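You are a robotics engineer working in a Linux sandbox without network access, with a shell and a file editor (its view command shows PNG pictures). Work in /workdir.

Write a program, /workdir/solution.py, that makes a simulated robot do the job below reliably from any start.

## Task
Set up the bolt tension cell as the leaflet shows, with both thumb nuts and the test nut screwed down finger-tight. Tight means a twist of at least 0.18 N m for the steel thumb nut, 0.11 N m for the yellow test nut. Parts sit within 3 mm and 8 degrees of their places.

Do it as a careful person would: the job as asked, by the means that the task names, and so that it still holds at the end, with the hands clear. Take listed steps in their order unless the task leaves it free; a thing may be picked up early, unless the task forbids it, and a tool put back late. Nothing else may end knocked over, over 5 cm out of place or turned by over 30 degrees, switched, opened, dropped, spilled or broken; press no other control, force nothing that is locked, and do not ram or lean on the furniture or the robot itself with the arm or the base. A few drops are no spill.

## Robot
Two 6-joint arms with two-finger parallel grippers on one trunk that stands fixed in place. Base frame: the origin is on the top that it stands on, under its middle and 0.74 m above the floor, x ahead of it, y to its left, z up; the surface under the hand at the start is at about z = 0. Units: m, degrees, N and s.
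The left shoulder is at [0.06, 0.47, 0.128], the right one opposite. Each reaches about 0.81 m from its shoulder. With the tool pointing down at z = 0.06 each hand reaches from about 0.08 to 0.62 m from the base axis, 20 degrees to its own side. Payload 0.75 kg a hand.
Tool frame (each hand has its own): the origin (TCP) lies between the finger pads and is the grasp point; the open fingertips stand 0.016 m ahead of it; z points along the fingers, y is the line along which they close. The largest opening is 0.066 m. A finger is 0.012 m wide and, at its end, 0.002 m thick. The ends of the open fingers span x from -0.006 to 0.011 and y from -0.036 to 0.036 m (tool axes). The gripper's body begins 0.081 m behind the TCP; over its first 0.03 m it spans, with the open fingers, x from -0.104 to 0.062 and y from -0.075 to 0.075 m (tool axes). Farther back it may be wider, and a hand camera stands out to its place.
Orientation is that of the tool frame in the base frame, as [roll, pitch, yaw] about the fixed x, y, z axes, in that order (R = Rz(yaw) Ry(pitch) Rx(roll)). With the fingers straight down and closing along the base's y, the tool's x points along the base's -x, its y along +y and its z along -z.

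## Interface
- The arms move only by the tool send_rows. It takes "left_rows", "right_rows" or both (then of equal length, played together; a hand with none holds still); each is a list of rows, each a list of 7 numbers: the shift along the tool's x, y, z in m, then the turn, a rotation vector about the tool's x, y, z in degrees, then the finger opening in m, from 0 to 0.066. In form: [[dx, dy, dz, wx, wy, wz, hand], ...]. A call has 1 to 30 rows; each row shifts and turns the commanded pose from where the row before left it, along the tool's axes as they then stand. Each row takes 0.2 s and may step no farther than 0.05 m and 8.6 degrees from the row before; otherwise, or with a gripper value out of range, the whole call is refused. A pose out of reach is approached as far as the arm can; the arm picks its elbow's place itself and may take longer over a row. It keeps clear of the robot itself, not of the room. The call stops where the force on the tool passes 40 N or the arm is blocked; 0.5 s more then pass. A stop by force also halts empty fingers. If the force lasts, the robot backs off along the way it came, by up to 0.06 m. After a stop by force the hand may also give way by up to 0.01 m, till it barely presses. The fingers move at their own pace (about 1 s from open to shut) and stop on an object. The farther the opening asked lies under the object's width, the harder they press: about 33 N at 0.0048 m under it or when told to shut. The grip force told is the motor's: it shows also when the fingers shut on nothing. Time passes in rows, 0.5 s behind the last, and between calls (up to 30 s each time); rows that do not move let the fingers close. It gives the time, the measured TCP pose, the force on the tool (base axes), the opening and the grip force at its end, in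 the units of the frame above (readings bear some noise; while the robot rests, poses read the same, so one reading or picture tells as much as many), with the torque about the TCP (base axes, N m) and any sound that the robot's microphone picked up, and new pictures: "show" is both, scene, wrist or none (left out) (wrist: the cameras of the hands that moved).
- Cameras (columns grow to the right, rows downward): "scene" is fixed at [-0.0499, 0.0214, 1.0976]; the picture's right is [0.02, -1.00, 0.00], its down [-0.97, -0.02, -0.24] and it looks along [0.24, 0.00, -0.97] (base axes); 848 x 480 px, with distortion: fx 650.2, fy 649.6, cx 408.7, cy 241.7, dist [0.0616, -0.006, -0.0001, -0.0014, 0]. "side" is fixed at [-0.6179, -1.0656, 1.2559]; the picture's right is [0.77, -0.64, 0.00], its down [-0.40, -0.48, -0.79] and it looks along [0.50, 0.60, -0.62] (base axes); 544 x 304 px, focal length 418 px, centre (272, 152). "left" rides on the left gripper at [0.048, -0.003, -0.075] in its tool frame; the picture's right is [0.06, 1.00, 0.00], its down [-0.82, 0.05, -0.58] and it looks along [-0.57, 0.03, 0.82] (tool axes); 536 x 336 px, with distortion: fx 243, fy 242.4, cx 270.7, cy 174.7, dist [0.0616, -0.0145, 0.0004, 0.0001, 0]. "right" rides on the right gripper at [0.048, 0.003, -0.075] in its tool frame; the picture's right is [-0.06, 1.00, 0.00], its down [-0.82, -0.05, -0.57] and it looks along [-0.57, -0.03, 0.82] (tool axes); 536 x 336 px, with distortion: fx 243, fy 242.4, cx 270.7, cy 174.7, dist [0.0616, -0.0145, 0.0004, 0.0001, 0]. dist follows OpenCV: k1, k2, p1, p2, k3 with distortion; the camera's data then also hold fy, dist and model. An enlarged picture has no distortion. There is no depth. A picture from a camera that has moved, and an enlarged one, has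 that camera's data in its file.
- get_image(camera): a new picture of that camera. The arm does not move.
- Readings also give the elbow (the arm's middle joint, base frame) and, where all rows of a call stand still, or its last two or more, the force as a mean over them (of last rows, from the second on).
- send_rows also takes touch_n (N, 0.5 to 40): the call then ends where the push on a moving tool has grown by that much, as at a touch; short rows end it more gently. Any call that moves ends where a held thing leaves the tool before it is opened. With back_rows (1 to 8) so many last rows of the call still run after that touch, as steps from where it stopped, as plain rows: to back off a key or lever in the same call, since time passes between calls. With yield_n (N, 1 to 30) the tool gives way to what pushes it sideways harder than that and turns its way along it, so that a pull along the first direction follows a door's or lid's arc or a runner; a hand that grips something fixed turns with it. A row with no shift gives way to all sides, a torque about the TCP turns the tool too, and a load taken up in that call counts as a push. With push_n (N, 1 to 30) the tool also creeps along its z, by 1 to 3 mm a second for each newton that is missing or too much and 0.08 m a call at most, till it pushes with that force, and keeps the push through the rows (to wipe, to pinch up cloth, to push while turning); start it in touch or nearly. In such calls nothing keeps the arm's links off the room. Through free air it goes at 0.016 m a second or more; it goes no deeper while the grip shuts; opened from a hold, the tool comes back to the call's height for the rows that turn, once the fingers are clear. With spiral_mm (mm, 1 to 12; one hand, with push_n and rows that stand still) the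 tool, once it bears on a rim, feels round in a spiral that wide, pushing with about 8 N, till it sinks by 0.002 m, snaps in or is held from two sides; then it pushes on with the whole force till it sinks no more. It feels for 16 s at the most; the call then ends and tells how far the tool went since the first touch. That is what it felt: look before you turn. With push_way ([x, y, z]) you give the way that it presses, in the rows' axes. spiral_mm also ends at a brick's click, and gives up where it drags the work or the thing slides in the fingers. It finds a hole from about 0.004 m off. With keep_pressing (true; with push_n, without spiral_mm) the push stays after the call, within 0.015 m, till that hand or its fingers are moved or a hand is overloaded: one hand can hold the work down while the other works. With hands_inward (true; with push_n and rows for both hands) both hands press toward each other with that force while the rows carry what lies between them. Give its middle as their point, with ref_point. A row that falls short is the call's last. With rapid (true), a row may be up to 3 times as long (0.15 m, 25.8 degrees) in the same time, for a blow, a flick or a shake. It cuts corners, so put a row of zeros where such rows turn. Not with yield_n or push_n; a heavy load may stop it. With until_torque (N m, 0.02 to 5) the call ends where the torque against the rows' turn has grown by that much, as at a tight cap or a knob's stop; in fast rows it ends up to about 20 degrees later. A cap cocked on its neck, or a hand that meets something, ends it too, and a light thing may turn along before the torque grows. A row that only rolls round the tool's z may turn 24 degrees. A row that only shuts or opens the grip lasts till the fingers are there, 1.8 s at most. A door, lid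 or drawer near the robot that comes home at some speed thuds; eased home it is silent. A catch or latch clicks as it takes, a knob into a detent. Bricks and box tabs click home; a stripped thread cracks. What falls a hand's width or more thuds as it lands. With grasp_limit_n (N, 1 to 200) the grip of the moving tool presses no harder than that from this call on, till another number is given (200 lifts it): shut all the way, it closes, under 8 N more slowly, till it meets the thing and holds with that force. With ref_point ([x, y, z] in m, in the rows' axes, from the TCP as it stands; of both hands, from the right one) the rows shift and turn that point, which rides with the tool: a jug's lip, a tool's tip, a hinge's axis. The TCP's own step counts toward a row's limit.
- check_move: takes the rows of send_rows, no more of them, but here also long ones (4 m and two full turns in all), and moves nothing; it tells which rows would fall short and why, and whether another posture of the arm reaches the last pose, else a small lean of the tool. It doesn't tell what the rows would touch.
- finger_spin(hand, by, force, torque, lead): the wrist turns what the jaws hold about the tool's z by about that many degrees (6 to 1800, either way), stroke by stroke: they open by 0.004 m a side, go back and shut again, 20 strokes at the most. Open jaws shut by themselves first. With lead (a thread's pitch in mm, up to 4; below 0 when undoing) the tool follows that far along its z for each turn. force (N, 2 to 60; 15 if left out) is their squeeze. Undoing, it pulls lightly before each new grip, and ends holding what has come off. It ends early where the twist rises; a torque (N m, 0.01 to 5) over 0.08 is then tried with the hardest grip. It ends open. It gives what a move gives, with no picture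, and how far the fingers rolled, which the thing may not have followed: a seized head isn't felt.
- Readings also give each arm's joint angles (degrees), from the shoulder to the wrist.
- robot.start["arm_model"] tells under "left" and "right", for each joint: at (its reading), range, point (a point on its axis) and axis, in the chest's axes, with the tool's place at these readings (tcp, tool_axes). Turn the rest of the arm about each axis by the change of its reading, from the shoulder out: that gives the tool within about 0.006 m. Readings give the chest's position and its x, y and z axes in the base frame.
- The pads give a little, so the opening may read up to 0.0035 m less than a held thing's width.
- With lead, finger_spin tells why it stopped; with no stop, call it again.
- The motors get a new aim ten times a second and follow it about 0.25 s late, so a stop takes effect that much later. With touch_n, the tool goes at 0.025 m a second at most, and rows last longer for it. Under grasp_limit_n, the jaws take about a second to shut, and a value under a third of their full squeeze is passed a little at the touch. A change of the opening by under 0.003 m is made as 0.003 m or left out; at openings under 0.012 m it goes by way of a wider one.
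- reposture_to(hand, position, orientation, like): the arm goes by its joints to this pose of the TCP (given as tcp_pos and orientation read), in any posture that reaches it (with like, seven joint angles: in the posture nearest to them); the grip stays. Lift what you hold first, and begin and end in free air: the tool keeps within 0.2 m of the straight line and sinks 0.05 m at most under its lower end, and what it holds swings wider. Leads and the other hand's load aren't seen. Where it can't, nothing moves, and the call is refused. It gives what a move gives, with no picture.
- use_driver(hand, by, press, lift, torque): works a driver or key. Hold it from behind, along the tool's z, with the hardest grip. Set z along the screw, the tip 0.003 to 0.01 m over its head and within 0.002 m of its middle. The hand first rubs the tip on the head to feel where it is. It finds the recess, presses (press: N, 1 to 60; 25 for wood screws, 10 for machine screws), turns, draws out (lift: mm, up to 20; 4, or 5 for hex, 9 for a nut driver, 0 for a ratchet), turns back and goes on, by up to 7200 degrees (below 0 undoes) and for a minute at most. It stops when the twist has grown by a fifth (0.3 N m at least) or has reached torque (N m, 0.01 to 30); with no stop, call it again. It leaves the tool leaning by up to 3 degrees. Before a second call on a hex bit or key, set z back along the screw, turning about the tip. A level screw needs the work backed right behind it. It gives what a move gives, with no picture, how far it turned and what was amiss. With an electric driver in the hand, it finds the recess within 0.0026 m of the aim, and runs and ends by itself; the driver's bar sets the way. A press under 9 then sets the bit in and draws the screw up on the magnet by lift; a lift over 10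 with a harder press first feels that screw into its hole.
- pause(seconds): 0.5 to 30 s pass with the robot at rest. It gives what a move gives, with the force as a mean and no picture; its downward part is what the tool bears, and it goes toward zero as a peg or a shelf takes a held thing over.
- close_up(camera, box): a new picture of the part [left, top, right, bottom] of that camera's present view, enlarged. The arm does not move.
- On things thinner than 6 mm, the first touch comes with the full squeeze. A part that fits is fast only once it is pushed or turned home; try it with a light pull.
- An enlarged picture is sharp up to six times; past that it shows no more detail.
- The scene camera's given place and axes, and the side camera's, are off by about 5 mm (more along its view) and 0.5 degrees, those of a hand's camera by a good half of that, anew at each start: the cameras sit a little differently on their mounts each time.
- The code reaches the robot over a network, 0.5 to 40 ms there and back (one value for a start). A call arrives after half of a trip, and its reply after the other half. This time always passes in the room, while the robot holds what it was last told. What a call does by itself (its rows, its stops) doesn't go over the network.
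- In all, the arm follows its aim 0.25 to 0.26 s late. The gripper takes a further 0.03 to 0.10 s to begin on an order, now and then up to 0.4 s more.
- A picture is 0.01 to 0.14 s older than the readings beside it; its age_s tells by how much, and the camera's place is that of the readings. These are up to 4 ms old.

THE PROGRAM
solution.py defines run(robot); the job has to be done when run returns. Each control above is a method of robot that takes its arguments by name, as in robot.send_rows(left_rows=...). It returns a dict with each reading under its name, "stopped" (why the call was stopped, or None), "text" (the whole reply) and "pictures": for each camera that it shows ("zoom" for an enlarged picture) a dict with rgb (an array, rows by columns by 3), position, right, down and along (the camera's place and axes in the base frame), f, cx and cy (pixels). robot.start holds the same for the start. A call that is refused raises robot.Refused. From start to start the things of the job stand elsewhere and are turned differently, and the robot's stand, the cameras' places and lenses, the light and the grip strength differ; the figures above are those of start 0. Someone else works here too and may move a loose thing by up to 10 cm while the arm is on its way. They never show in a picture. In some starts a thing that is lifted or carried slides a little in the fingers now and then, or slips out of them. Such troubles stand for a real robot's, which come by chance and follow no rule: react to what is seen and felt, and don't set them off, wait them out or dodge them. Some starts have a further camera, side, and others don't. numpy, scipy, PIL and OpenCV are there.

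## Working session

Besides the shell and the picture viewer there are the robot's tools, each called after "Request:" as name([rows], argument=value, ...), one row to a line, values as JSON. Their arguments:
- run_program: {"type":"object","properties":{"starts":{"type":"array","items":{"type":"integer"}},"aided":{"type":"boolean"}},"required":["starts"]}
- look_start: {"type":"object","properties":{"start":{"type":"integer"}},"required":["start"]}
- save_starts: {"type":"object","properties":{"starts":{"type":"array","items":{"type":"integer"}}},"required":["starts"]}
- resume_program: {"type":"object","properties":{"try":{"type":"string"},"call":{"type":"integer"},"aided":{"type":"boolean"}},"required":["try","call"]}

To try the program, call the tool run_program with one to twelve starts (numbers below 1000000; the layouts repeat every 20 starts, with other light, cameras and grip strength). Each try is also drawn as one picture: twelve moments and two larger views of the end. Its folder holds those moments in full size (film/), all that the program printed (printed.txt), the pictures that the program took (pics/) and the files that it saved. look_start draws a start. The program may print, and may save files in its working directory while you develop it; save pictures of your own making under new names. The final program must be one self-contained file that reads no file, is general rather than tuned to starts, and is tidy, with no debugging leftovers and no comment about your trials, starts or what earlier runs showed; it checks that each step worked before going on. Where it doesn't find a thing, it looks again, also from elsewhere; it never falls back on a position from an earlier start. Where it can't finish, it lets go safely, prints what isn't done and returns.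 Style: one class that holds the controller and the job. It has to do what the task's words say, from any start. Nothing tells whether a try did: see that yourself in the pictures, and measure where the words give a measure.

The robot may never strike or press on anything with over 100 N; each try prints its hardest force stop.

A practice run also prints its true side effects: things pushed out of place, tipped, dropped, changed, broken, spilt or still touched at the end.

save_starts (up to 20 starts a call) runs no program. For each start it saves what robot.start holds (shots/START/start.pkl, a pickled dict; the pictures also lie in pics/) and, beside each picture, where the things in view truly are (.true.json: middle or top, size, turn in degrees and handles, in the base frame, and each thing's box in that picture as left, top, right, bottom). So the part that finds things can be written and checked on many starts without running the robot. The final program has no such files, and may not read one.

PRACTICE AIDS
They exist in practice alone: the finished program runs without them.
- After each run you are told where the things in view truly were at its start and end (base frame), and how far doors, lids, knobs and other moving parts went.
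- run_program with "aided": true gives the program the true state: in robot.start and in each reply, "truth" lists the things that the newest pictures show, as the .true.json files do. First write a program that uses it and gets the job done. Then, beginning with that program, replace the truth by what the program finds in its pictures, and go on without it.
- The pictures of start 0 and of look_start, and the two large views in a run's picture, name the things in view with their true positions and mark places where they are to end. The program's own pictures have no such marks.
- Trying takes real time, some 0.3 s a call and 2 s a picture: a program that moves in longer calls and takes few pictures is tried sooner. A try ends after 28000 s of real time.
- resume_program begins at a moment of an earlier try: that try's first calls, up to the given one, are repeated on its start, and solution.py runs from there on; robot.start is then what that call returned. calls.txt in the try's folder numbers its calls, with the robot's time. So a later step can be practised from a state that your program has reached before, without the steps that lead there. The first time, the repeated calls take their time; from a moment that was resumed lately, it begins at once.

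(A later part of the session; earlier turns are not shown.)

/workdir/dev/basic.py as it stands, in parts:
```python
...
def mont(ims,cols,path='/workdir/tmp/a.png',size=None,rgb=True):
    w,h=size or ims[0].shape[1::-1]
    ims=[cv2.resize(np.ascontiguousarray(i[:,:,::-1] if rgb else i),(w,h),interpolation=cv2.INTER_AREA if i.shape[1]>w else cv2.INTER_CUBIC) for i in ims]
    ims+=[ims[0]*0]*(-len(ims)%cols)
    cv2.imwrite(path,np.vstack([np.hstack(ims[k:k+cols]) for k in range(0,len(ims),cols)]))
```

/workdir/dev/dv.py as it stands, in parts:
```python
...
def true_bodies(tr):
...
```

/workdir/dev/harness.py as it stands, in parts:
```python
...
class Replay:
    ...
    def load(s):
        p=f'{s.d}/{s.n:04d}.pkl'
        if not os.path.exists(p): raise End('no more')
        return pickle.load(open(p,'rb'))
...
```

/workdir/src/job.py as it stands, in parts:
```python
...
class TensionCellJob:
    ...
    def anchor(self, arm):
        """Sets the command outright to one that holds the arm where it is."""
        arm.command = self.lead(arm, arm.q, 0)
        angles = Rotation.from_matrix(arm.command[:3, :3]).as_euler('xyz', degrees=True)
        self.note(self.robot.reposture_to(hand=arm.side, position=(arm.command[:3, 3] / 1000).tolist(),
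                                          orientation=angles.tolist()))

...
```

Request:
run_program(starts=[20,24,26,28,29,30,33,35,38,39], aided=true)

```text
start 20: the program ran to its end; ended at 13 s after 23 calls; force stops 0; side effects: none; picture: runs/016_start20/film.png
truly, at the start (base frame, m): bolt head holder middle [0.168, 0.168, 0.019], turned 2.0 degrees; yellow test bolt middle [0.402, 0.067, 0.046], turned 132.0 degrees; load cell ring middle [0.403, 0.197, 0.023], turned -78.0 degrees; cell spacer sleeve middle [0.307, 0.167, 0.031], turned -9.0 degrees; cell spacer sleeve middle [0.276, -0.348, 0.031], turned 38.0 degrees; bearing plate middle [0.365, -0.235, 0.025], turned -90.0 degrees; brass bolt bush middle [0.402, 0.353, 0.024], turned 101.0 degrees; hardened washer middle [0.27, -0.185, 0.023], turned -90.0 degrees; steel thumb nut middle [0.244, 0.314, 0.02], turned -86.0 degrees; steel thumb nut middle [0.204, -0.161, 0.02], turned -172.0 degrees; yellow test nut middle [0.402, -0.419, 0.017], turned -136.0 degrees; tension cell base middle [0.31, -0.035, 0.05], turned -90.0 degrees; tension cell work board middle [0.31, -0.035, 0.013], turned -90.0 degrees; tension cell leaflet middle [0.545, -0.035, 0.133], turned -90.0 degrees
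truly, at the end (base frame, m): bolt head holder middle [0.168, 0.168, 0.019], turned 2.0 degrees; yellow test bolt middle [0.402, 0.067, 0.046], turned 132.0 degrees; load cell ring middle [0.403, 0.197, 0.023], turned -78.0 degrees; cell spacer sleeve middle [0.307, 0.167, 0.031], turned -9.0 degrees; cell spacer sleeve middle [0.276, -0.348, 0.031], turned 38.0 degrees; bearing plate middle [0.365, -0.235, 0.025], turned -90.0 degrees; brass bolt bush middle [0.402, 0.353, 0.024], turned 101.0 degrees; hardened washer middle [0.27, -0.185, 0.023], turned -90.0 degrees; steel thumb nut middle [0.244, 0.314, 0.02], turned -86.0 degrees; steel thumb nut middle [0.204, -0.161, 0.02], turned -172.0 degrees; yellow test nut middle [0.402, -0.419, 0.017], turned -136.0 degrees; orange cloth middle [0.279, -0.532, 0.022], its own corners [[0.346, -0.505, 0.017], [0.326, -0.617, 0.022], [0.333, -0.561, 0.052], [0.242, -0.446, 0.001]], 22% lying open

start 24: the program ran to its end; ended at 13 s after 23 calls; force stops 0; side effects: none; picture: runs/016_start24/film.png
truly, at the start (base frame, m): bolt head holder middle [0.183, 0.247, 0.024], turned 65.0 degrees; yellow test bolt middle [0.403, -0.108, 0.046], turned -41.0 degrees; load cell ring middle [0.457, 0.219, 0.018], turned -178.0 degrees; cell spacer sleeve middle [0.209, 0.045, 0.031], turned 19.0 degrees; cell spacer sleeve middle [0.194, -0.194, 0.031], turned -157.0 degrees; bearing plate middle [0.365, -0.235, 0.025], turned -90.0 degrees; brass bolt bush middle [0.318, 0.34, 0.024], turned -30.0 degrees; hardened washer middle [0.27, -0.185, 0.023], turned -90.0 degrees; steel thumb nut middle [0.217, 0.301, 0.02], turned 86.0 degrees; steel thumb nut middle [0.187, -0.29, 0.02], turned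 -115.0 degrees; yellow test nut middle [0.402, -0.367, 0.017], turned -124.0 degrees; tension cell base middle [0.31, -0.035, 0.05], turned -90.0 degrees; tension cell work board middle [0.31, -0.035, 0.013], turned -90.0 degrees; tension cell leaflet middle [0.545, -0.035, 0.133], turned -90.0 degrees
truly, at the end (base frame, m): bolt head holder middle [0.183, 0.247, 0.024], turned 65.0 degrees; yellow test bolt middle [0.403, -0.108, 0.046], turned -41.0 degrees; load cell ring middle [0.457, 0.219, 0.018], turned -178.0 degrees; cell spacer sleeve middle [0.209, 0.045, 0.031], turned 19.0 degrees; cell spacer sleeve middle [0.194, -0.194, 0.031], turned -157.0 degrees; bearing plate middle [0.365, -0.235, 0.025], turned -90.0 degrees; brass bolt bush middle [0.318, 0.34, 0.024], turned -30.0 degrees; hardened washer middle [0.27, -0.185, 0.023], turned -90.0 degrees; steel thumb nut middle [0.217, 0.301, 0.02], turned 86.0 degrees; steel thumb nut middle [0.187, -0.29, 0.02], turned -115.0 degrees; yellow test nut middle [0.402, -0.367, 0.017], turned -124.0 degrees; orange cloth middle [0.279, -0.532, 0.022], its own corners [[0.346, -0.505, 0.017], [0.326, -0.617, 0.022], [0.333, -0.561, 0.052], [0.242, -0.446, 0.001]], 22% lying open

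start 26: the program ran to its end; ended at 13 s after 23 calls; force stops 0; side effects: none; picture: runs/016_start26/film.png
truly, at the start (base frame, m): bolt head holder middle [0.261, 0.15, 0.024], turned 29.0 degrees; yellow test bolt middle [0.419, 0.174, 0.046], turned -24.0 degrees; load cell ring middle [0.456, 0.294, 0.018], turned -152.0 degrees; cell spacer sleeve middle [0.184, -0.002, 0.031], turned -116.0 degrees; cell spacer sleeve middle [0.188, -0.217, 0.031], turned -177.0 degrees; bearing plate middle [0.365, -0.235, 0.025], turned -90.0 degrees; brass bolt bush middle [0.337, 0.303, 0.024], turned 30.0 degrees; hardened washer middle [0.27, -0.185, 0.023], turned -90.0 degrees; steel thumb nut middle [0.255, 0.337, 0.02], turned 138.0 degrees; steel thumb nut middle [0.271, -0.142, 0.02], turned 167.0 degrees; yellow test nut middle [0.438, -0.391, 0.017], turned 33.0 degrees; tension cell base middle [0.31, -0.035, 0.05], turned -90.0 degrees; tension cell work board middle [0.31, -0.035, 0.013], turned -90.0 degrees; tension cell leaflet middle [0.545, -0.035, 0.133], turned -90.0 degrees
truly, at the end (base frame, m): bolt head holder middle [0.261, 0.15, 0.024], turned 29.0 degrees; yellow test bolt middle [0.419, 0.174, 0.046], turned -24.0 degrees; load cell ring middle [0.456, 0.294, 0.018], turned -152.0 degrees; cell spacer sleeve middle [0.184, -0.002, 0.031], turned -116.0 degrees; cell spacer sleeve middle [0.188, -0.217, 0.031], turned -177.0 degrees; bearing plate middle [0.365, -0.235, 0.025], turned -90.0 degrees; brass bolt bush middle [0.337, 0.303, 0.024], turned 30.0 degrees; hardened washer middle [0.27, -0.185, 0.023], turned -90.0 degrees; steel thumb nut middle [0.255, 0.337, 0.02], turned 138.0 degrees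; steel thumb nut middle [0.271, -0.142, 0.02], turned 167.0 degrees; yellow test nut middle [0.438, -0.391, 0.017], turned 33.0 degrees; orange cloth middle [0.279, -0.532, 0.022], its own corners [[0.346, -0.505, 0.017], [0.326, -0.617, 0.022], [0.333, -0.561, 0.052], [0.242, -0.446, 0.001]], 22% lying open

start 28: the program ran to its end; ended at 13 s after 23 calls; force stops 0; side effects: none; picture: runs/016_start28/film.png
truly, at the start (base frame, m): bolt head holder middle [0.251, 0.094, 0.024], turned -95.0 degrees; yellow test bolt middle [0.42, 0.034, 0.046], turned -101.0 degrees; load cell ring middle [0.348, 0.364, 0.023], turned -107.0 degrees; cell spacer sleeve middle [0.157, 0.095, 0.009], turned -90.0 degrees; cell spacer sleeve middle [0.219, -0.323, 0.031], turned -50.0 degrees; bearing plate middle [0.365, -0.235, 0.025], turned -90.0 degrees; brass bolt bush middle [0.4, 0.208, 0.024], turned 108.0 degrees; hardened washer middle [0.27, -0.185, 0.023], turned -90.0 degrees; steel thumb nut middle [0.254, 0.288, 0.02], turned -167.0 degrees; steel thumb nut middle [0.212, -0.223, 0.02], turned 23.0 degrees; yellow test nut middle [0.36, -0.419, 0.017], turned 143.0 degrees; tension cell base middle [0.31, -0.035, 0.05], turned -90.0 degrees; tension cell work board middle [0.31, -0.035, 0.013], turned -90.0 degrees; tension cell leaflet middle [0.548, -0.056, 0.133], turned -91.0 degrees
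truly, at the end (base frame, m): bolt head holder middle [0.251, 0.094, 0.024], turned -95.0 degrees; yellow test bolt middle [0.42, 0.034, 0.046], turned -101.0 degrees; load cell ring middle [0.348, 0.364, 0.023], turned -107.0 degrees; cell spacer sleeve middle [0.157, 0.095, 0.009], turned -90.0 degrees; cell spacer sleeve middle [0.219, -0.323, 0.031], turned -50.0 degrees; bearing plate middle [0.365, -0.235, 0.025], turned -90.0 degrees; brass bolt bush middle [0.4, 0.208, 0.024], turned 108.0 degrees; hardened washer middle [0.27, -0.185, 0.023], turned -90.0 degrees; steel thumb nut middle [0.254, 0.288, 0.02], turned -167.0 degrees; steel thumb nut middle [0.212, -0.223, 0.02], turned 23.0 degrees; yellow test nut middle [0.36, -0.419, 0.017], turned 143.0 degrees; orange cloth middle [0.279, -0.532, 0.022], its own corners [[0.346, -0.505, 0.017], [0.326, -0.617, 0.022], [0.333, -0.561, 0.052], [0.242, -0.446, 0.001]], 22% lying open

start 29: the program ran to its end; ended at 13 s after 23 calls; force stops 0; side effects: none; picture: runs/016_start29/film.png
truly, at the start (base frame, m): bolt head holder middle [0.207, 0.076, 0.024], turned 91.0 degrees; yellow test bolt middle [0.386, 0.156, 0.046], turned 100.0 degrees; load cell ring middle [0.403, 0.293, 0.023], turned 8.0 degrees; cell spacer sleeve middle [0.219, 0.13, 0.031], turned 22.0 degrees; cell spacer sleeve middle [0.326, -0.245, 0.031], turned -164.0 degrees; bearing plate middle [0.365, -0.135, 0.025], turned -90.0 degrees; brass bolt bush middle [0.42, 0.392, 0.024], turned 61.0 degrees; hardened washer middle [0.27, -0.085, 0.023], turned -90.0 degrees; steel thumb nut middle [0.298, 0.437, 0.02], turned -156.0 degrees; steel thumb nut middle [0.167, -0.1, 0.013], turned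 -90.0 degrees; yellow test nut middle [0.392, -0.349, 0.005], turned 158.0 degrees; tension cell base middle [0.31, 0.065, 0.05], turned -90.0 degrees; tension cell work board middle [0.31, 0.065, 0.013], turned -90.0 degrees; tension cell leaflet middle [0.545, 0.065, 0.133], turned -90.0 degrees
truly, at the end (base frame, m): bolt head holder middle [0.207, 0.076, 0.024], turned 91.0 degrees; yellow test bolt middle [0.386, 0.156, 0.046], turned 100.0 degrees; load cell ring middle [0.403, 0.293, 0.023], turned 8.0 degrees; cell spacer sleeve middle [0.219, 0.13, 0.031], turned 22.0 degrees; cell spacer sleeve middle [0.326, -0.245, 0.031], turned -164.0 degrees; bearing plate middle [0.365, -0.135, 0.025], turned -90.0 degrees; brass bolt bush middle [0.42, 0.392, 0.024], turned 61.0 degrees; hardened washer middle [0.27, -0.085, 0.023], turned -90.0 degrees; steel thumb nut middle [0.298, 0.437, 0.02], turned -156.0 degrees; steel thumb nut middle [0.167, -0.1, 0.013], turned -90.0 degrees; yellow test nut middle [0.392, -0.349, 0.005], turned 158.0 degrees; orange cloth middle [0.279, -0.432, 0.022], its own corners [[0.346, -0.405, 0.017], [0.326, -0.517, 0.022], [0.333, -0.461, 0.052], [0.242, -0.346, 0.001]], 22% lying open

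start 30: the program ran to its end; ended at 13 s after 23 calls; force stops 0; side effects: none; picture: runs/016_start30/film.png
truly, at the start (base frame, m): bolt head holder middle [0.247, 0.254, 0.024], turned -141.0 degrees; yellow test bolt middle [0.404, 0.029, 0.046], turned -158.0 degrees; load cell ring middle [0.455, 0.26, 0.018], turned -165.0 degrees; cell spacer sleeve middle [0.198, 0.226, 0.031], turned 32.0 degrees; cell spacer sleeve middle [0.234, -0.23, 0.031], turned 160.0 degrees; bearing plate middle [0.365, -0.235, 0.025], turned -90.0 degrees; brass bolt bush middle [0.31, 0.283, 0.024], turned -85.0 degrees; hardened washer middle [0.27, -0.185, 0.023], turned -90.0 degrees; steel thumb nut middle [0.188, 0.268, 0.02], turned 180.0 degrees; steel thumb nut middle [0.237, -0.354, 0.02], turned -113.0 degrees; yellow test nut middle [0.433, -0.42, 0.017], turned 97.0 degrees; tension cell base middle [0.31, -0.035, 0.05], turned -90.0 degrees; tension cell work board middle [0.31, -0.035, 0.013], turned -90.0 degrees; tension cell leaflet middle [0.545, -0.035, 0.133], turned -90.0 degrees
truly, at the end (base frame, m): bolt head holder middle [0.247, 0.254, 0.024], turned -141.0 degrees; yellow test bolt middle [0.404, 0.029, 0.046], turned -158.0 degrees; load cell ring middle [0.455, 0.26, 0.018], turned -165.0 degrees; cell spacer sleeve middle [0.198, 0.226, 0.031], turned 32.0 degrees; cell spacer sleeve middle [0.234, -0.23, 0.031], turned 160.0 degrees; bearing plate middle [0.365, -0.235, 0.025], turned -90.0 degrees; brass bolt bush middle [0.31, 0.283, 0.024], turned -85.0 degrees; hardened washer middle [0.27, -0.185, 0.023], turned -90.0 degrees; steel thumb nut middle [0.188, 0.268, 0.02], turned 180.0 degrees; steel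 thumb nut middle [0.237, -0.354, 0.02], turned -113.0 degrees; yellow test nut middle [0.433, -0.42, 0.017], turned 97.0 degrees; orange cloth middle [0.279, -0.532, 0.022], its own corners [[0.346, -0.505, 0.017], [0.326, -0.617, 0.022], [0.333, -0.561, 0.052], [0.242, -0.446, 0.001]], 22% lying open

start 33: the program ran to its end; ended at 13 s after 23 calls; force stops 0; side effects: none; picture: runs/016_start33/film.png
truly, at the start (base frame, m): bolt head holder middle [0.186, -0.002, 0.024], turned 39.0 degrees; yellow test bolt middle [0.42, 0.174, 0.046], turned -118.0 degrees; load cell ring middle [0.451, 0.282, 0.019], turned 121.0 degrees; cell spacer sleeve middle [0.307, 0.117, 0.031], turned 57.0 degrees; cell spacer sleeve middle [0.185, -0.232, 0.031], turned 42.0 degrees; bearing plate middle [0.365, -0.235, 0.025], turned -90.0 degrees; brass bolt bush middle [0.327, 0.327, 0.024], turned 27.0 degrees; hardened washer middle [0.27, -0.185, 0.023], turned -90.0 degrees; steel thumb nut middle [0.214, 0.269, 0.02], turned -102.0 degrees; steel thumb nut middle [0.253, -0.348, 0.02], turned 76.0 degrees; yellow test nut middle [0.374, -0.38, 0.017], turned 38.0 degrees; tension cell base middle [0.31, -0.035, 0.05], turned -90.0 degrees; tension cell work board middle [0.31, -0.035, 0.013], turned -90.0 degrees; tension cell leaflet middle [0.545, -0.035, 0.133], turned -90.0 degrees
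truly, at the end (base frame, m): bolt head holder middle [0.186, -0.002, 0.024], turned 39.0 degrees; yellow test bolt middle [0.42, 0.174, 0.046], turned -118.0 degrees; load cell ring middle [0.451, 0.282, 0.019], turned 121.0 degrees; cell spacer sleeve middle [0.307, 0.117, 0.031], turned 57.0 degrees; cell spacer sleeve middle [0.185, -0.232, 0.031], turned 42.0 degrees; bearing plate middle [0.365, -0.235, 0.025], turned -90.0 degrees; brass bolt bush middle [0.327, 0.327, 0.024], turned 27.0 degrees; hardened washer middle [0.27, -0.185, 0.023], turned -90.0 degrees; steel thumb nut middle [0.214, 0.269, 0.02], turned -102.0 degrees; steel thumb nut middle [0.253, -0.348, 0.02], turned 76.0 degrees; yellow test nut middle [0.374, -0.38, 0.017], turned 38.0 degrees; orange cloth middle [0.279, -0.532, 0.022], its own corners [[0.346, -0.505, 0.017], [0.326, -0.617, 0.022], [0.333, -0.561, 0.052], [0.242, -0.446, 0.001]], 22% lying open

start 35: the program ran to its end; ended at 14 s after 23 calls; force stops 0; side effects: none; picture: runs/016_start35/film.png
truly, at the start (base frame, m): bolt head holder middle [0.155, 0.196, 0.014], turned 85.0 degrees; yellow test bolt middle [0.402, -0.041, 0.046], turned -169.0 degrees; load cell ring middle [0.378, 0.23, 0.023], turned 115.0 degrees; cell spacer sleeve middle [0.262, 0.085, 0.031], turned -151.0 degrees; cell spacer sleeve middle [0.197, -0.253, 0.031], turned 7.0 degrees; bearing plate middle [0.365, -0.235, 0.025], turned -90.0 degrees; brass bolt bush middle [0.439, 0.255, 0.024], turned 126.0 degrees; hardened washer middle [0.27, -0.185, 0.023], turned -90.0 degrees; steel thumb nut middle [0.288, 0.32, 0.02], turned -113.0 degrees; steel thumb nut middle [0.308, -0.39, 0.02], turned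 107.0 degrees; yellow test nut middle [0.416, -0.276, 0.017], turned 112.0 degrees; tension cell base middle [0.31, -0.035, 0.05], turned -90.0 degrees; tension cell work board middle [0.31, -0.035, 0.013], turned -90.0 degrees; tension cell leaflet middle [0.545, -0.035, 0.133], turned -90.0 degrees
truly, at the end (base frame, m): bolt head holder middle [0.155, 0.196, 0.014], turned 85.0 degrees; yellow test bolt middle [0.402, -0.041, 0.046], turned -169.0 degrees; load cell ring middle [0.378, 0.23, 0.023], turned 115.0 degrees; cell spacer sleeve middle [0.262, 0.085, 0.031], turned -151.0 degrees; cell spacer sleeve middle [0.197, -0.253, 0.031], turned 7.0 degrees; bearing plate middle [0.365, -0.235, 0.025], turned -90.0 degrees; brass bolt bush middle [0.439, 0.255, 0.024], turned 126.0 degrees; hardened washer middle [0.27, -0.185, 0.023], turned -90.0 degrees; steel thumb nut middle [0.288, 0.32, 0.02], turned -113.0 degrees; steel thumb nut middle [0.308, -0.39, 0.02], turned 107.0 degrees; yellow test nut middle [0.416, -0.276, 0.017], turned 112.0 degrees; orange cloth middle [0.279, -0.532, 0.022], its own corners [[0.346, -0.505, 0.017], [0.326, -0.617, 0.022], [0.333, -0.561, 0.052], [0.242, -0.446, 0.001]], 22% lying open

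start 38: the program ran to its end; ended at 13 s after 23 calls; force stops 0; side effects: none; picture: runs/016_start38/film.png
truly, at the start (base frame, m): bolt head holder middle [0.213, -0.015, 0.024], turned 162.0 degrees; yellow test bolt middle [0.399, 0.001, 0.046], turned -42.0 degrees; load cell ring middle [0.452, 0.217, 0.019], turned -4.0 degrees; cell spacer sleeve middle [0.312, 0.164, 0.031], turned -19.0 degrees; cell spacer sleeve middle [0.218, -0.215, 0.031], turned -35.0 degrees; bearing plate middle [0.365, -0.235, 0.025], turned -90.0 degrees; brass bolt bush middle [0.333, 0.353, 0.024], turned -179.0 degrees; hardened washer middle [0.27, -0.185, 0.023], turned -90.0 degrees; steel thumb nut middle [0.28, 0.294, 0.02], turned -153.0 degrees; steel thumb nut middle [0.189, -0.295, 0.02], turned -151.0 degrees; yellow test nut middle [0.454, -0.298, 0.009], turned 89.0 degrees; tension cell base middle [0.31, -0.035, 0.05], turned -90.0 degrees; tension cell work board middle [0.31, -0.035, 0.013], turned -90.0 degrees; tension cell leaflet middle [0.545, -0.035, 0.133], turned -90.0 degrees
truly, at the end (base frame, m): bolt head holder middle [0.213, -0.015, 0.024], turned 162.0 degrees; yellow test bolt middle [0.399, 0.001, 0.046], turned -42.0 degrees; load cell ring middle [0.452, 0.217, 0.019], turned -4.0 degrees; cell spacer sleeve middle [0.312, 0.164, 0.031], turned -19.0 degrees; cell spacer sleeve middle [0.218, -0.215, 0.031], turned -35.0 degrees; bearing plate middle [0.365, -0.235, 0.025], turned -90.0 degrees; brass bolt bush middle [0.333, 0.353, 0.024], turned -179.0 degrees; hardened washer middle [0.27, -0.185, 0.023], turned -90.0 degrees; steel thumb nut middle [0.28, 0.294, 0.02], turned -153.0 degrees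; steel thumb nut middle [0.189, -0.295, 0.02], turned -151.0 degrees; yellow test nut middle [0.454, -0.298, 0.009], turned 89.0 degrees; orange cloth middle [0.279, -0.532, 0.022], its own corners [[0.346, -0.505, 0.017], [0.326, -0.617, 0.022], [0.333, -0.561, 0.052], [0.242, -0.446, 0.001]], 22% lying open

start 39: the program ran to its end; ended at 13 s after 23 calls; force stops 0; side effects: none; picture: runs/016_start39/film.png
truly, at the start (base frame, m): bolt head holder middle [0.188, -0.012, 0.024], turned 28.0 degrees; yellow test bolt middle [0.387, -0.005, 0.046], turned 53.0 degrees; load cell ring middle [0.418, 0.175, 0.023], turned -74.0 degrees; cell spacer sleeve middle [0.187, -0.071, 0.031], turned -139.0 degrees; cell spacer sleeve middle [0.266, -0.19, 0.031], turned 145.0 degrees; bearing plate middle [0.365, -0.285, 0.025], turned -90.0 degrees; brass bolt bush middle [0.472, 0.245, 0.011], turned 91.0 degrees; hardened washer middle [0.27, -0.235, 0.023], turned -90.0 degrees; steel thumb nut middle [0.268, 0.24, 0.02], turned -166.0 degrees; steel thumb nut middle [0.203, -0.235, 0.02], turned 52.0 degrees; yellow test nut middle [0.45, -0.388, 0.009], turned -92.0 degrees; tension cell base middle [0.31, -0.085, 0.05], turned -90.0 degrees; tension cell work board middle [0.31, -0.085, 0.013], turned -90.0 degrees; tension cell leaflet middle [0.547, -0.091, 0.133], turned -90.0 degrees
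truly, at the end (base frame, m): bolt head holder middle [0.188, -0.012, 0.024], turned 28.0 degrees; yellow test bolt middle [0.387, -0.005, 0.046], turned 53.0 degrees; load cell ring middle [0.418, 0.175, 0.023], turned -74.0 degrees; cell spacer sleeve middle [0.187, -0.071, 0.031], turned -139.0 degrees; cell spacer sleeve middle [0.266, -0.19, 0.031], turned 145.0 degrees; bearing plate middle [0.365, -0.285, 0.025], turned -90.0 degrees; brass bolt bush middle [0.472, 0.245, 0.011], turned 91.0 degrees; hardened washer middle [0.27, -0.235, 0.023], turned -90.0 degrees; steel thumb nut middle [0.268, 0.24, 0.02], turned -166.0 degrees; steel thumb nut middle [0.203, -0.235, 0.02], turned 52.0 degrees; yellow test nut middle [0.45, -0.388, 0.009], turned -92.0 degrees; orange cloth middle [0.279, -0.582, 0.022], its own corners [[0.346, -0.555, 0.017], [0.326, -0.667, 0.022], [0.333, -0.611, 0.052], [0.242, -0.496, 0.001]], 22% lying open
```

```bash
cd /workdir; head -40 tmp/top.txt | cut -c1-100
```

```text
22:10:55
%Cpu(s):  0.0 us,  2.4 sy,  0.0 ni, 95.2 id,  0.0 wa,  0.0 hi,  0.0 si,  2.4 st 
MiB Mem :   3984.7 total,   3647.2 free,    346.6 used,    217.5 buff/cache     
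    1 root      10 -10   65648  13360   9952 S   0.0   0.3   1:00.50 process_a+
    2 root      20   0       0      0      0 S   0.0   0.0   0:00.00 kthreadd
    3 root      20   0       0      0      0 S   0.0   0.0   0:00.00 pool_work+
    4 root       0 -20       0      0      0 I   0.0   0.0   0:00.00 kworker/R+
22:11:06
%Cpu(s):  0.0 us,  2.4 sy,  0.0 ni, 97.6 id,  0.0 wa,  0.0 hi,  0.0 si,  0.0 st 
MiB Mem :   3984.7 total,   3646.9 free,    346.8 used,    217.6 buff/cache     
    1 root      10 -10   65132  13048   9952 S   0.0   0.3   1:00.52 process_a+
    2 root      20   0       0      0      0 S   0.0   0.0   0:00.00 kthreadd
    3 root      20   0       0      0      0 S   0.0   0.0   0:00.00 pool_work+
    4 root       0 -20       0      0      0 I   0.0   0.0   0:00.00 kworker/R+
22:11:16
%Cpu(s):  0.0 us,  0.0 sy,  0.0 ni, 94.9 id,  0.0 wa,  0.0 hi,  0.0 si,  5.1 st 
MiB Mem :   3984.7 total,   3651.2 free,    346.6 used,    213.4 buff/cache     
    1 root      10 -10   65132  13048   9952 S   0.0   0.3   1:00.54 process_a+
    2 root      20   0       0      0      0 S   0.0   0.0   0:00.00 kthreadd
    3 root      20   0       0      0      0 S   0.0   0.0   0:00.00 pool_work+
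    4 root       0 -20       0      0      0 I   0.0   0.0   0:00.00 kworker/R+
22:11:26
%Cpu(s): 32.6 us, 14.0 sy,  0.0 ni, 25.6 id,  2.3 wa,  0.0 hi,  4.7 si, 20.9 st 
MiB Mem :   3984.7 total,   3532.1 free,    397.6 used,    281.4 buff/cache     
 4313 agent     20   0  356364  78152  40664 D  68.4   1.9   0:00.50 python3.13
 4321 agent     20   0   18280  14348   8628 R  19.5   0.4   0:00.04 python3.13
    1 root      10 -10   68160  15568   9952 S   4.9   0.4   1:00.62 process_a+
  443 root      20   0   19492  13768   5548 S   4.9   0.3   1:37.55 python3.13
22:11:36
%Cpu(s):  0.0 us,  2.4 sy,  0.0 ni, 95.2 id,  0.0 wa,  0.0 hi,  0.0 si,  2.4 st 
MiB Mem :   3984.7 total,   3348.7 free,    570.2 used,    292.3 buff/cache     
 4313 agent     20   0  481448  97960  48276 S   5.0   2.4   0:00.71 python3.13
    1 root      10 -10   69820  16344   9952 S   0.0   0.4   1:00.72 process_a+
    2 root      20   0       0      0      0 S   0.0   0.0   0:00.00 kthreadd
    3 root      20   0       0      0      0 S   0.0   0.0   0:00.00 pool_work+
22:11:47
%Cpu(s):  0.0 us,  0.0 sy,  0.0 ni, 97.6 id,  0.0 wa,  0.0 hi,  0.0 si,  2.4 st 
MiB Mem :   3984.7 total,   3339.5 free,    559.5 used,    312.3 buff/cache     
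    1 root      10 -10   70532  17076   9952 S   0.0   0.4   1:00.83 process_a+
    2 root      20   0       0      0      0 S   0.0   0.0   0:00.00 kthreadd
```

```bash
cd /workdir && cat > dev/scn.py <<'EOF'
from harness import *
def scene_data(run):
    L=[pickle.load(open(f,'rb')) for f in sorted(glob.glob(f'/workdir/runs/{run}/log/[0-9]*.pkl'))]
    start=L[0][2]; truth=true_bodies(start['truth'])
    whole=[r['pictures']['scene'] for n,k,r in L if n=='get_image'][0]
    zs=[r['pictures']['zoom'] for n,k,r in L if n=='close_up']
    return start,truth,whole,zs[:6],list(zip([b for b in truth if b.name!='board'],zs[6:]))
EOF
cat > tmp/t3.py <<'EOF'
from scn import *
ims=[]
for st,names in((20,['holder','test nut']),(24,['ring','thumb nut']),(28,['sleeve']),(29,['thumb nut','test nut']),(35,['holder','bolt']),(38,['test nut','ring']),(39,['bush','test nut','washer']),(33,['holder','sleeve'])):
    start,truth,whole,tiles,zs=scene_data(f'016_start{st}')
    for b,z in zs:
        if b.name in names:
            im=z['rgb'][90:390,274:574].copy(); cv2.putText(im,f'{st} {b.name}',(3,14),0,.5,(255,0,0)); ims.append(im)
mont(ims,5)
EOF
./py tmp/t3.py
```

```text
(no output)
```

View /workdir/tmp/a.png

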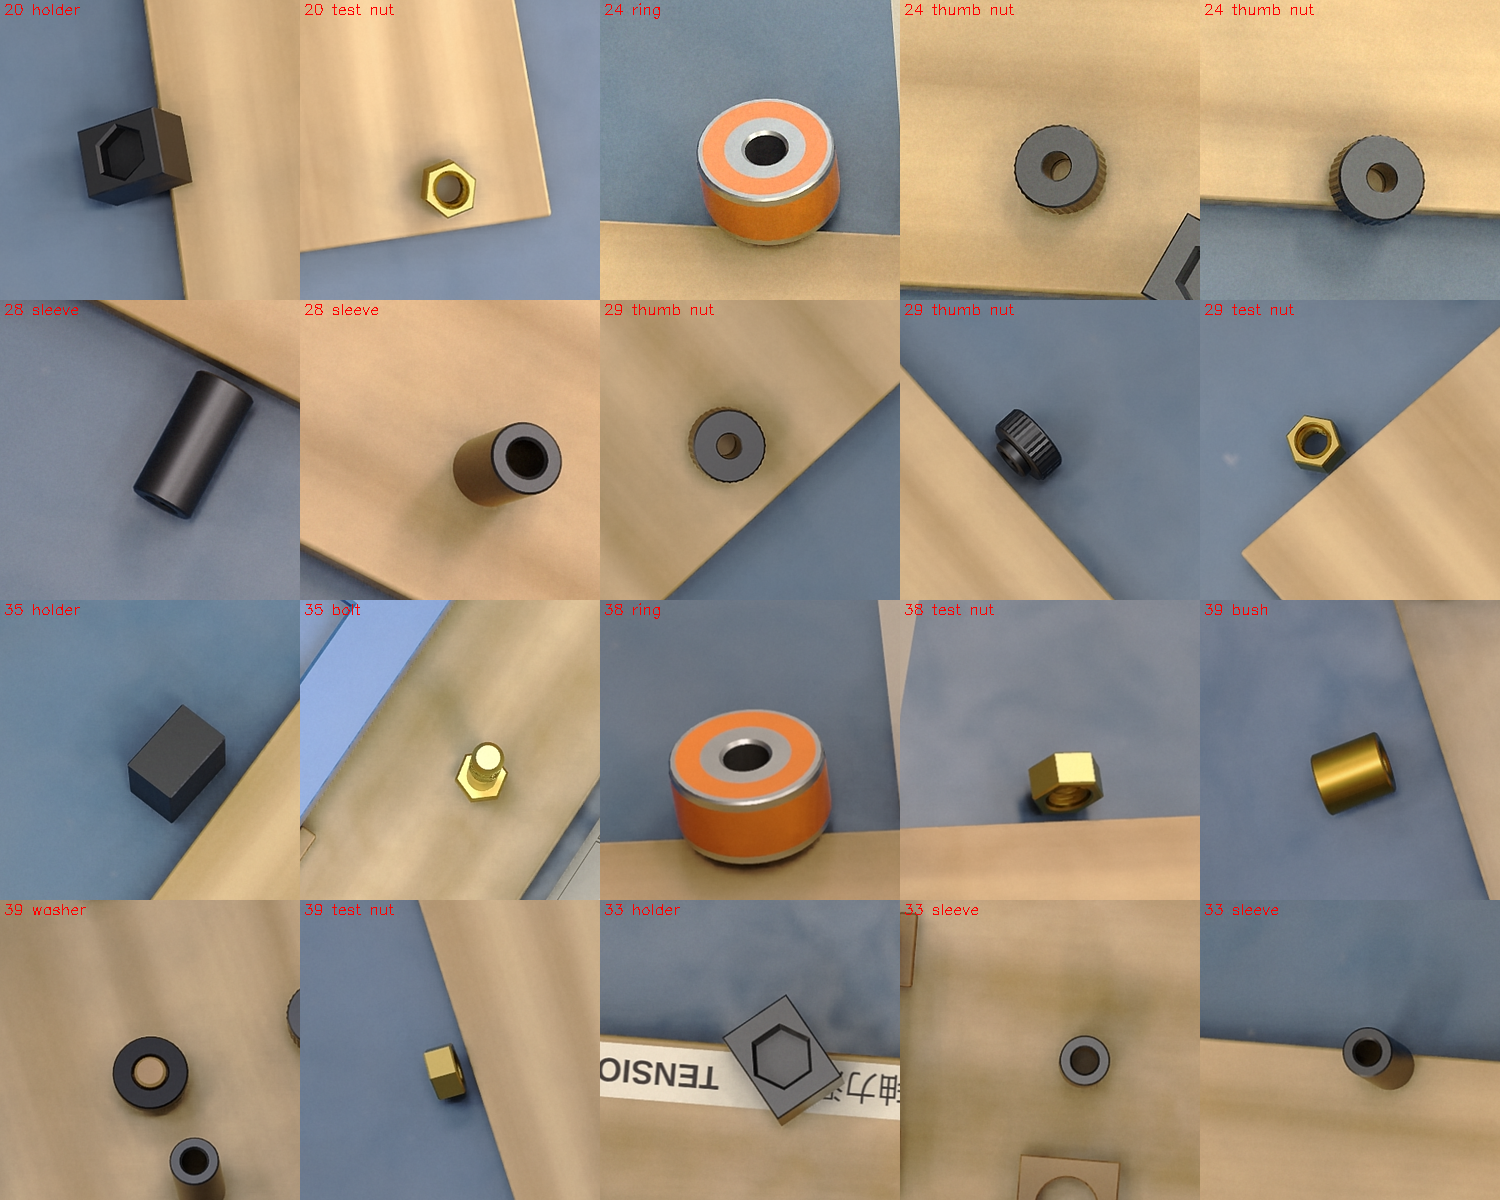

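```bash
cd /workdir && cat > tmp/t3.py <<'EOF'
from scn import *
ims=[]
for st in(20,24,26,28,29,30,33,35,38,39):
    start,truth,whole,tiles,zs=scene_data(f'016_start{st}')
    im=cv2.resize(whole['rgb'],None,fx=.63,fy=.63,interpolation=cv2.INTER_AREA); cv2.putText(im,f'{st}',(3,14),0,.5,(255,0,0)); ims.append(im)
    print(st,np.array(whole['position']),round(whole['f']),whole['rgb'].shape,'side' in start['pictures'])
mont(ims,3)
EOF
./py tmp/t3.py
```

```text
20 [ 0.16 -0.24  1.46] 604 (480, 848, 3) True
24 [0.03 0.03 1.07] 574 (480, 848, 3) True
26 [ 0.02 -0.31  1.02] 616 (480, 848, 3) True
28 [ 0.   -0.1   1.07] 650 (480, 848, 3) True
29 [0.41 0.17 1.44] 650 (480, 848, 3) True
30 [-0.1  -0.14  1.06] 650 (480, 848, 3) True
33 [0.35 0.1  1.44] 650 (480, 848, 3) True
35 [ 0.44 -0.15  1.03] 431 (480, 848, 3) True
38 [-0.1   0.08  1.02] 650 (480, 848, 3) True
39 [0.3  0.23 1.41] 650 (480, 848, 3) True
```

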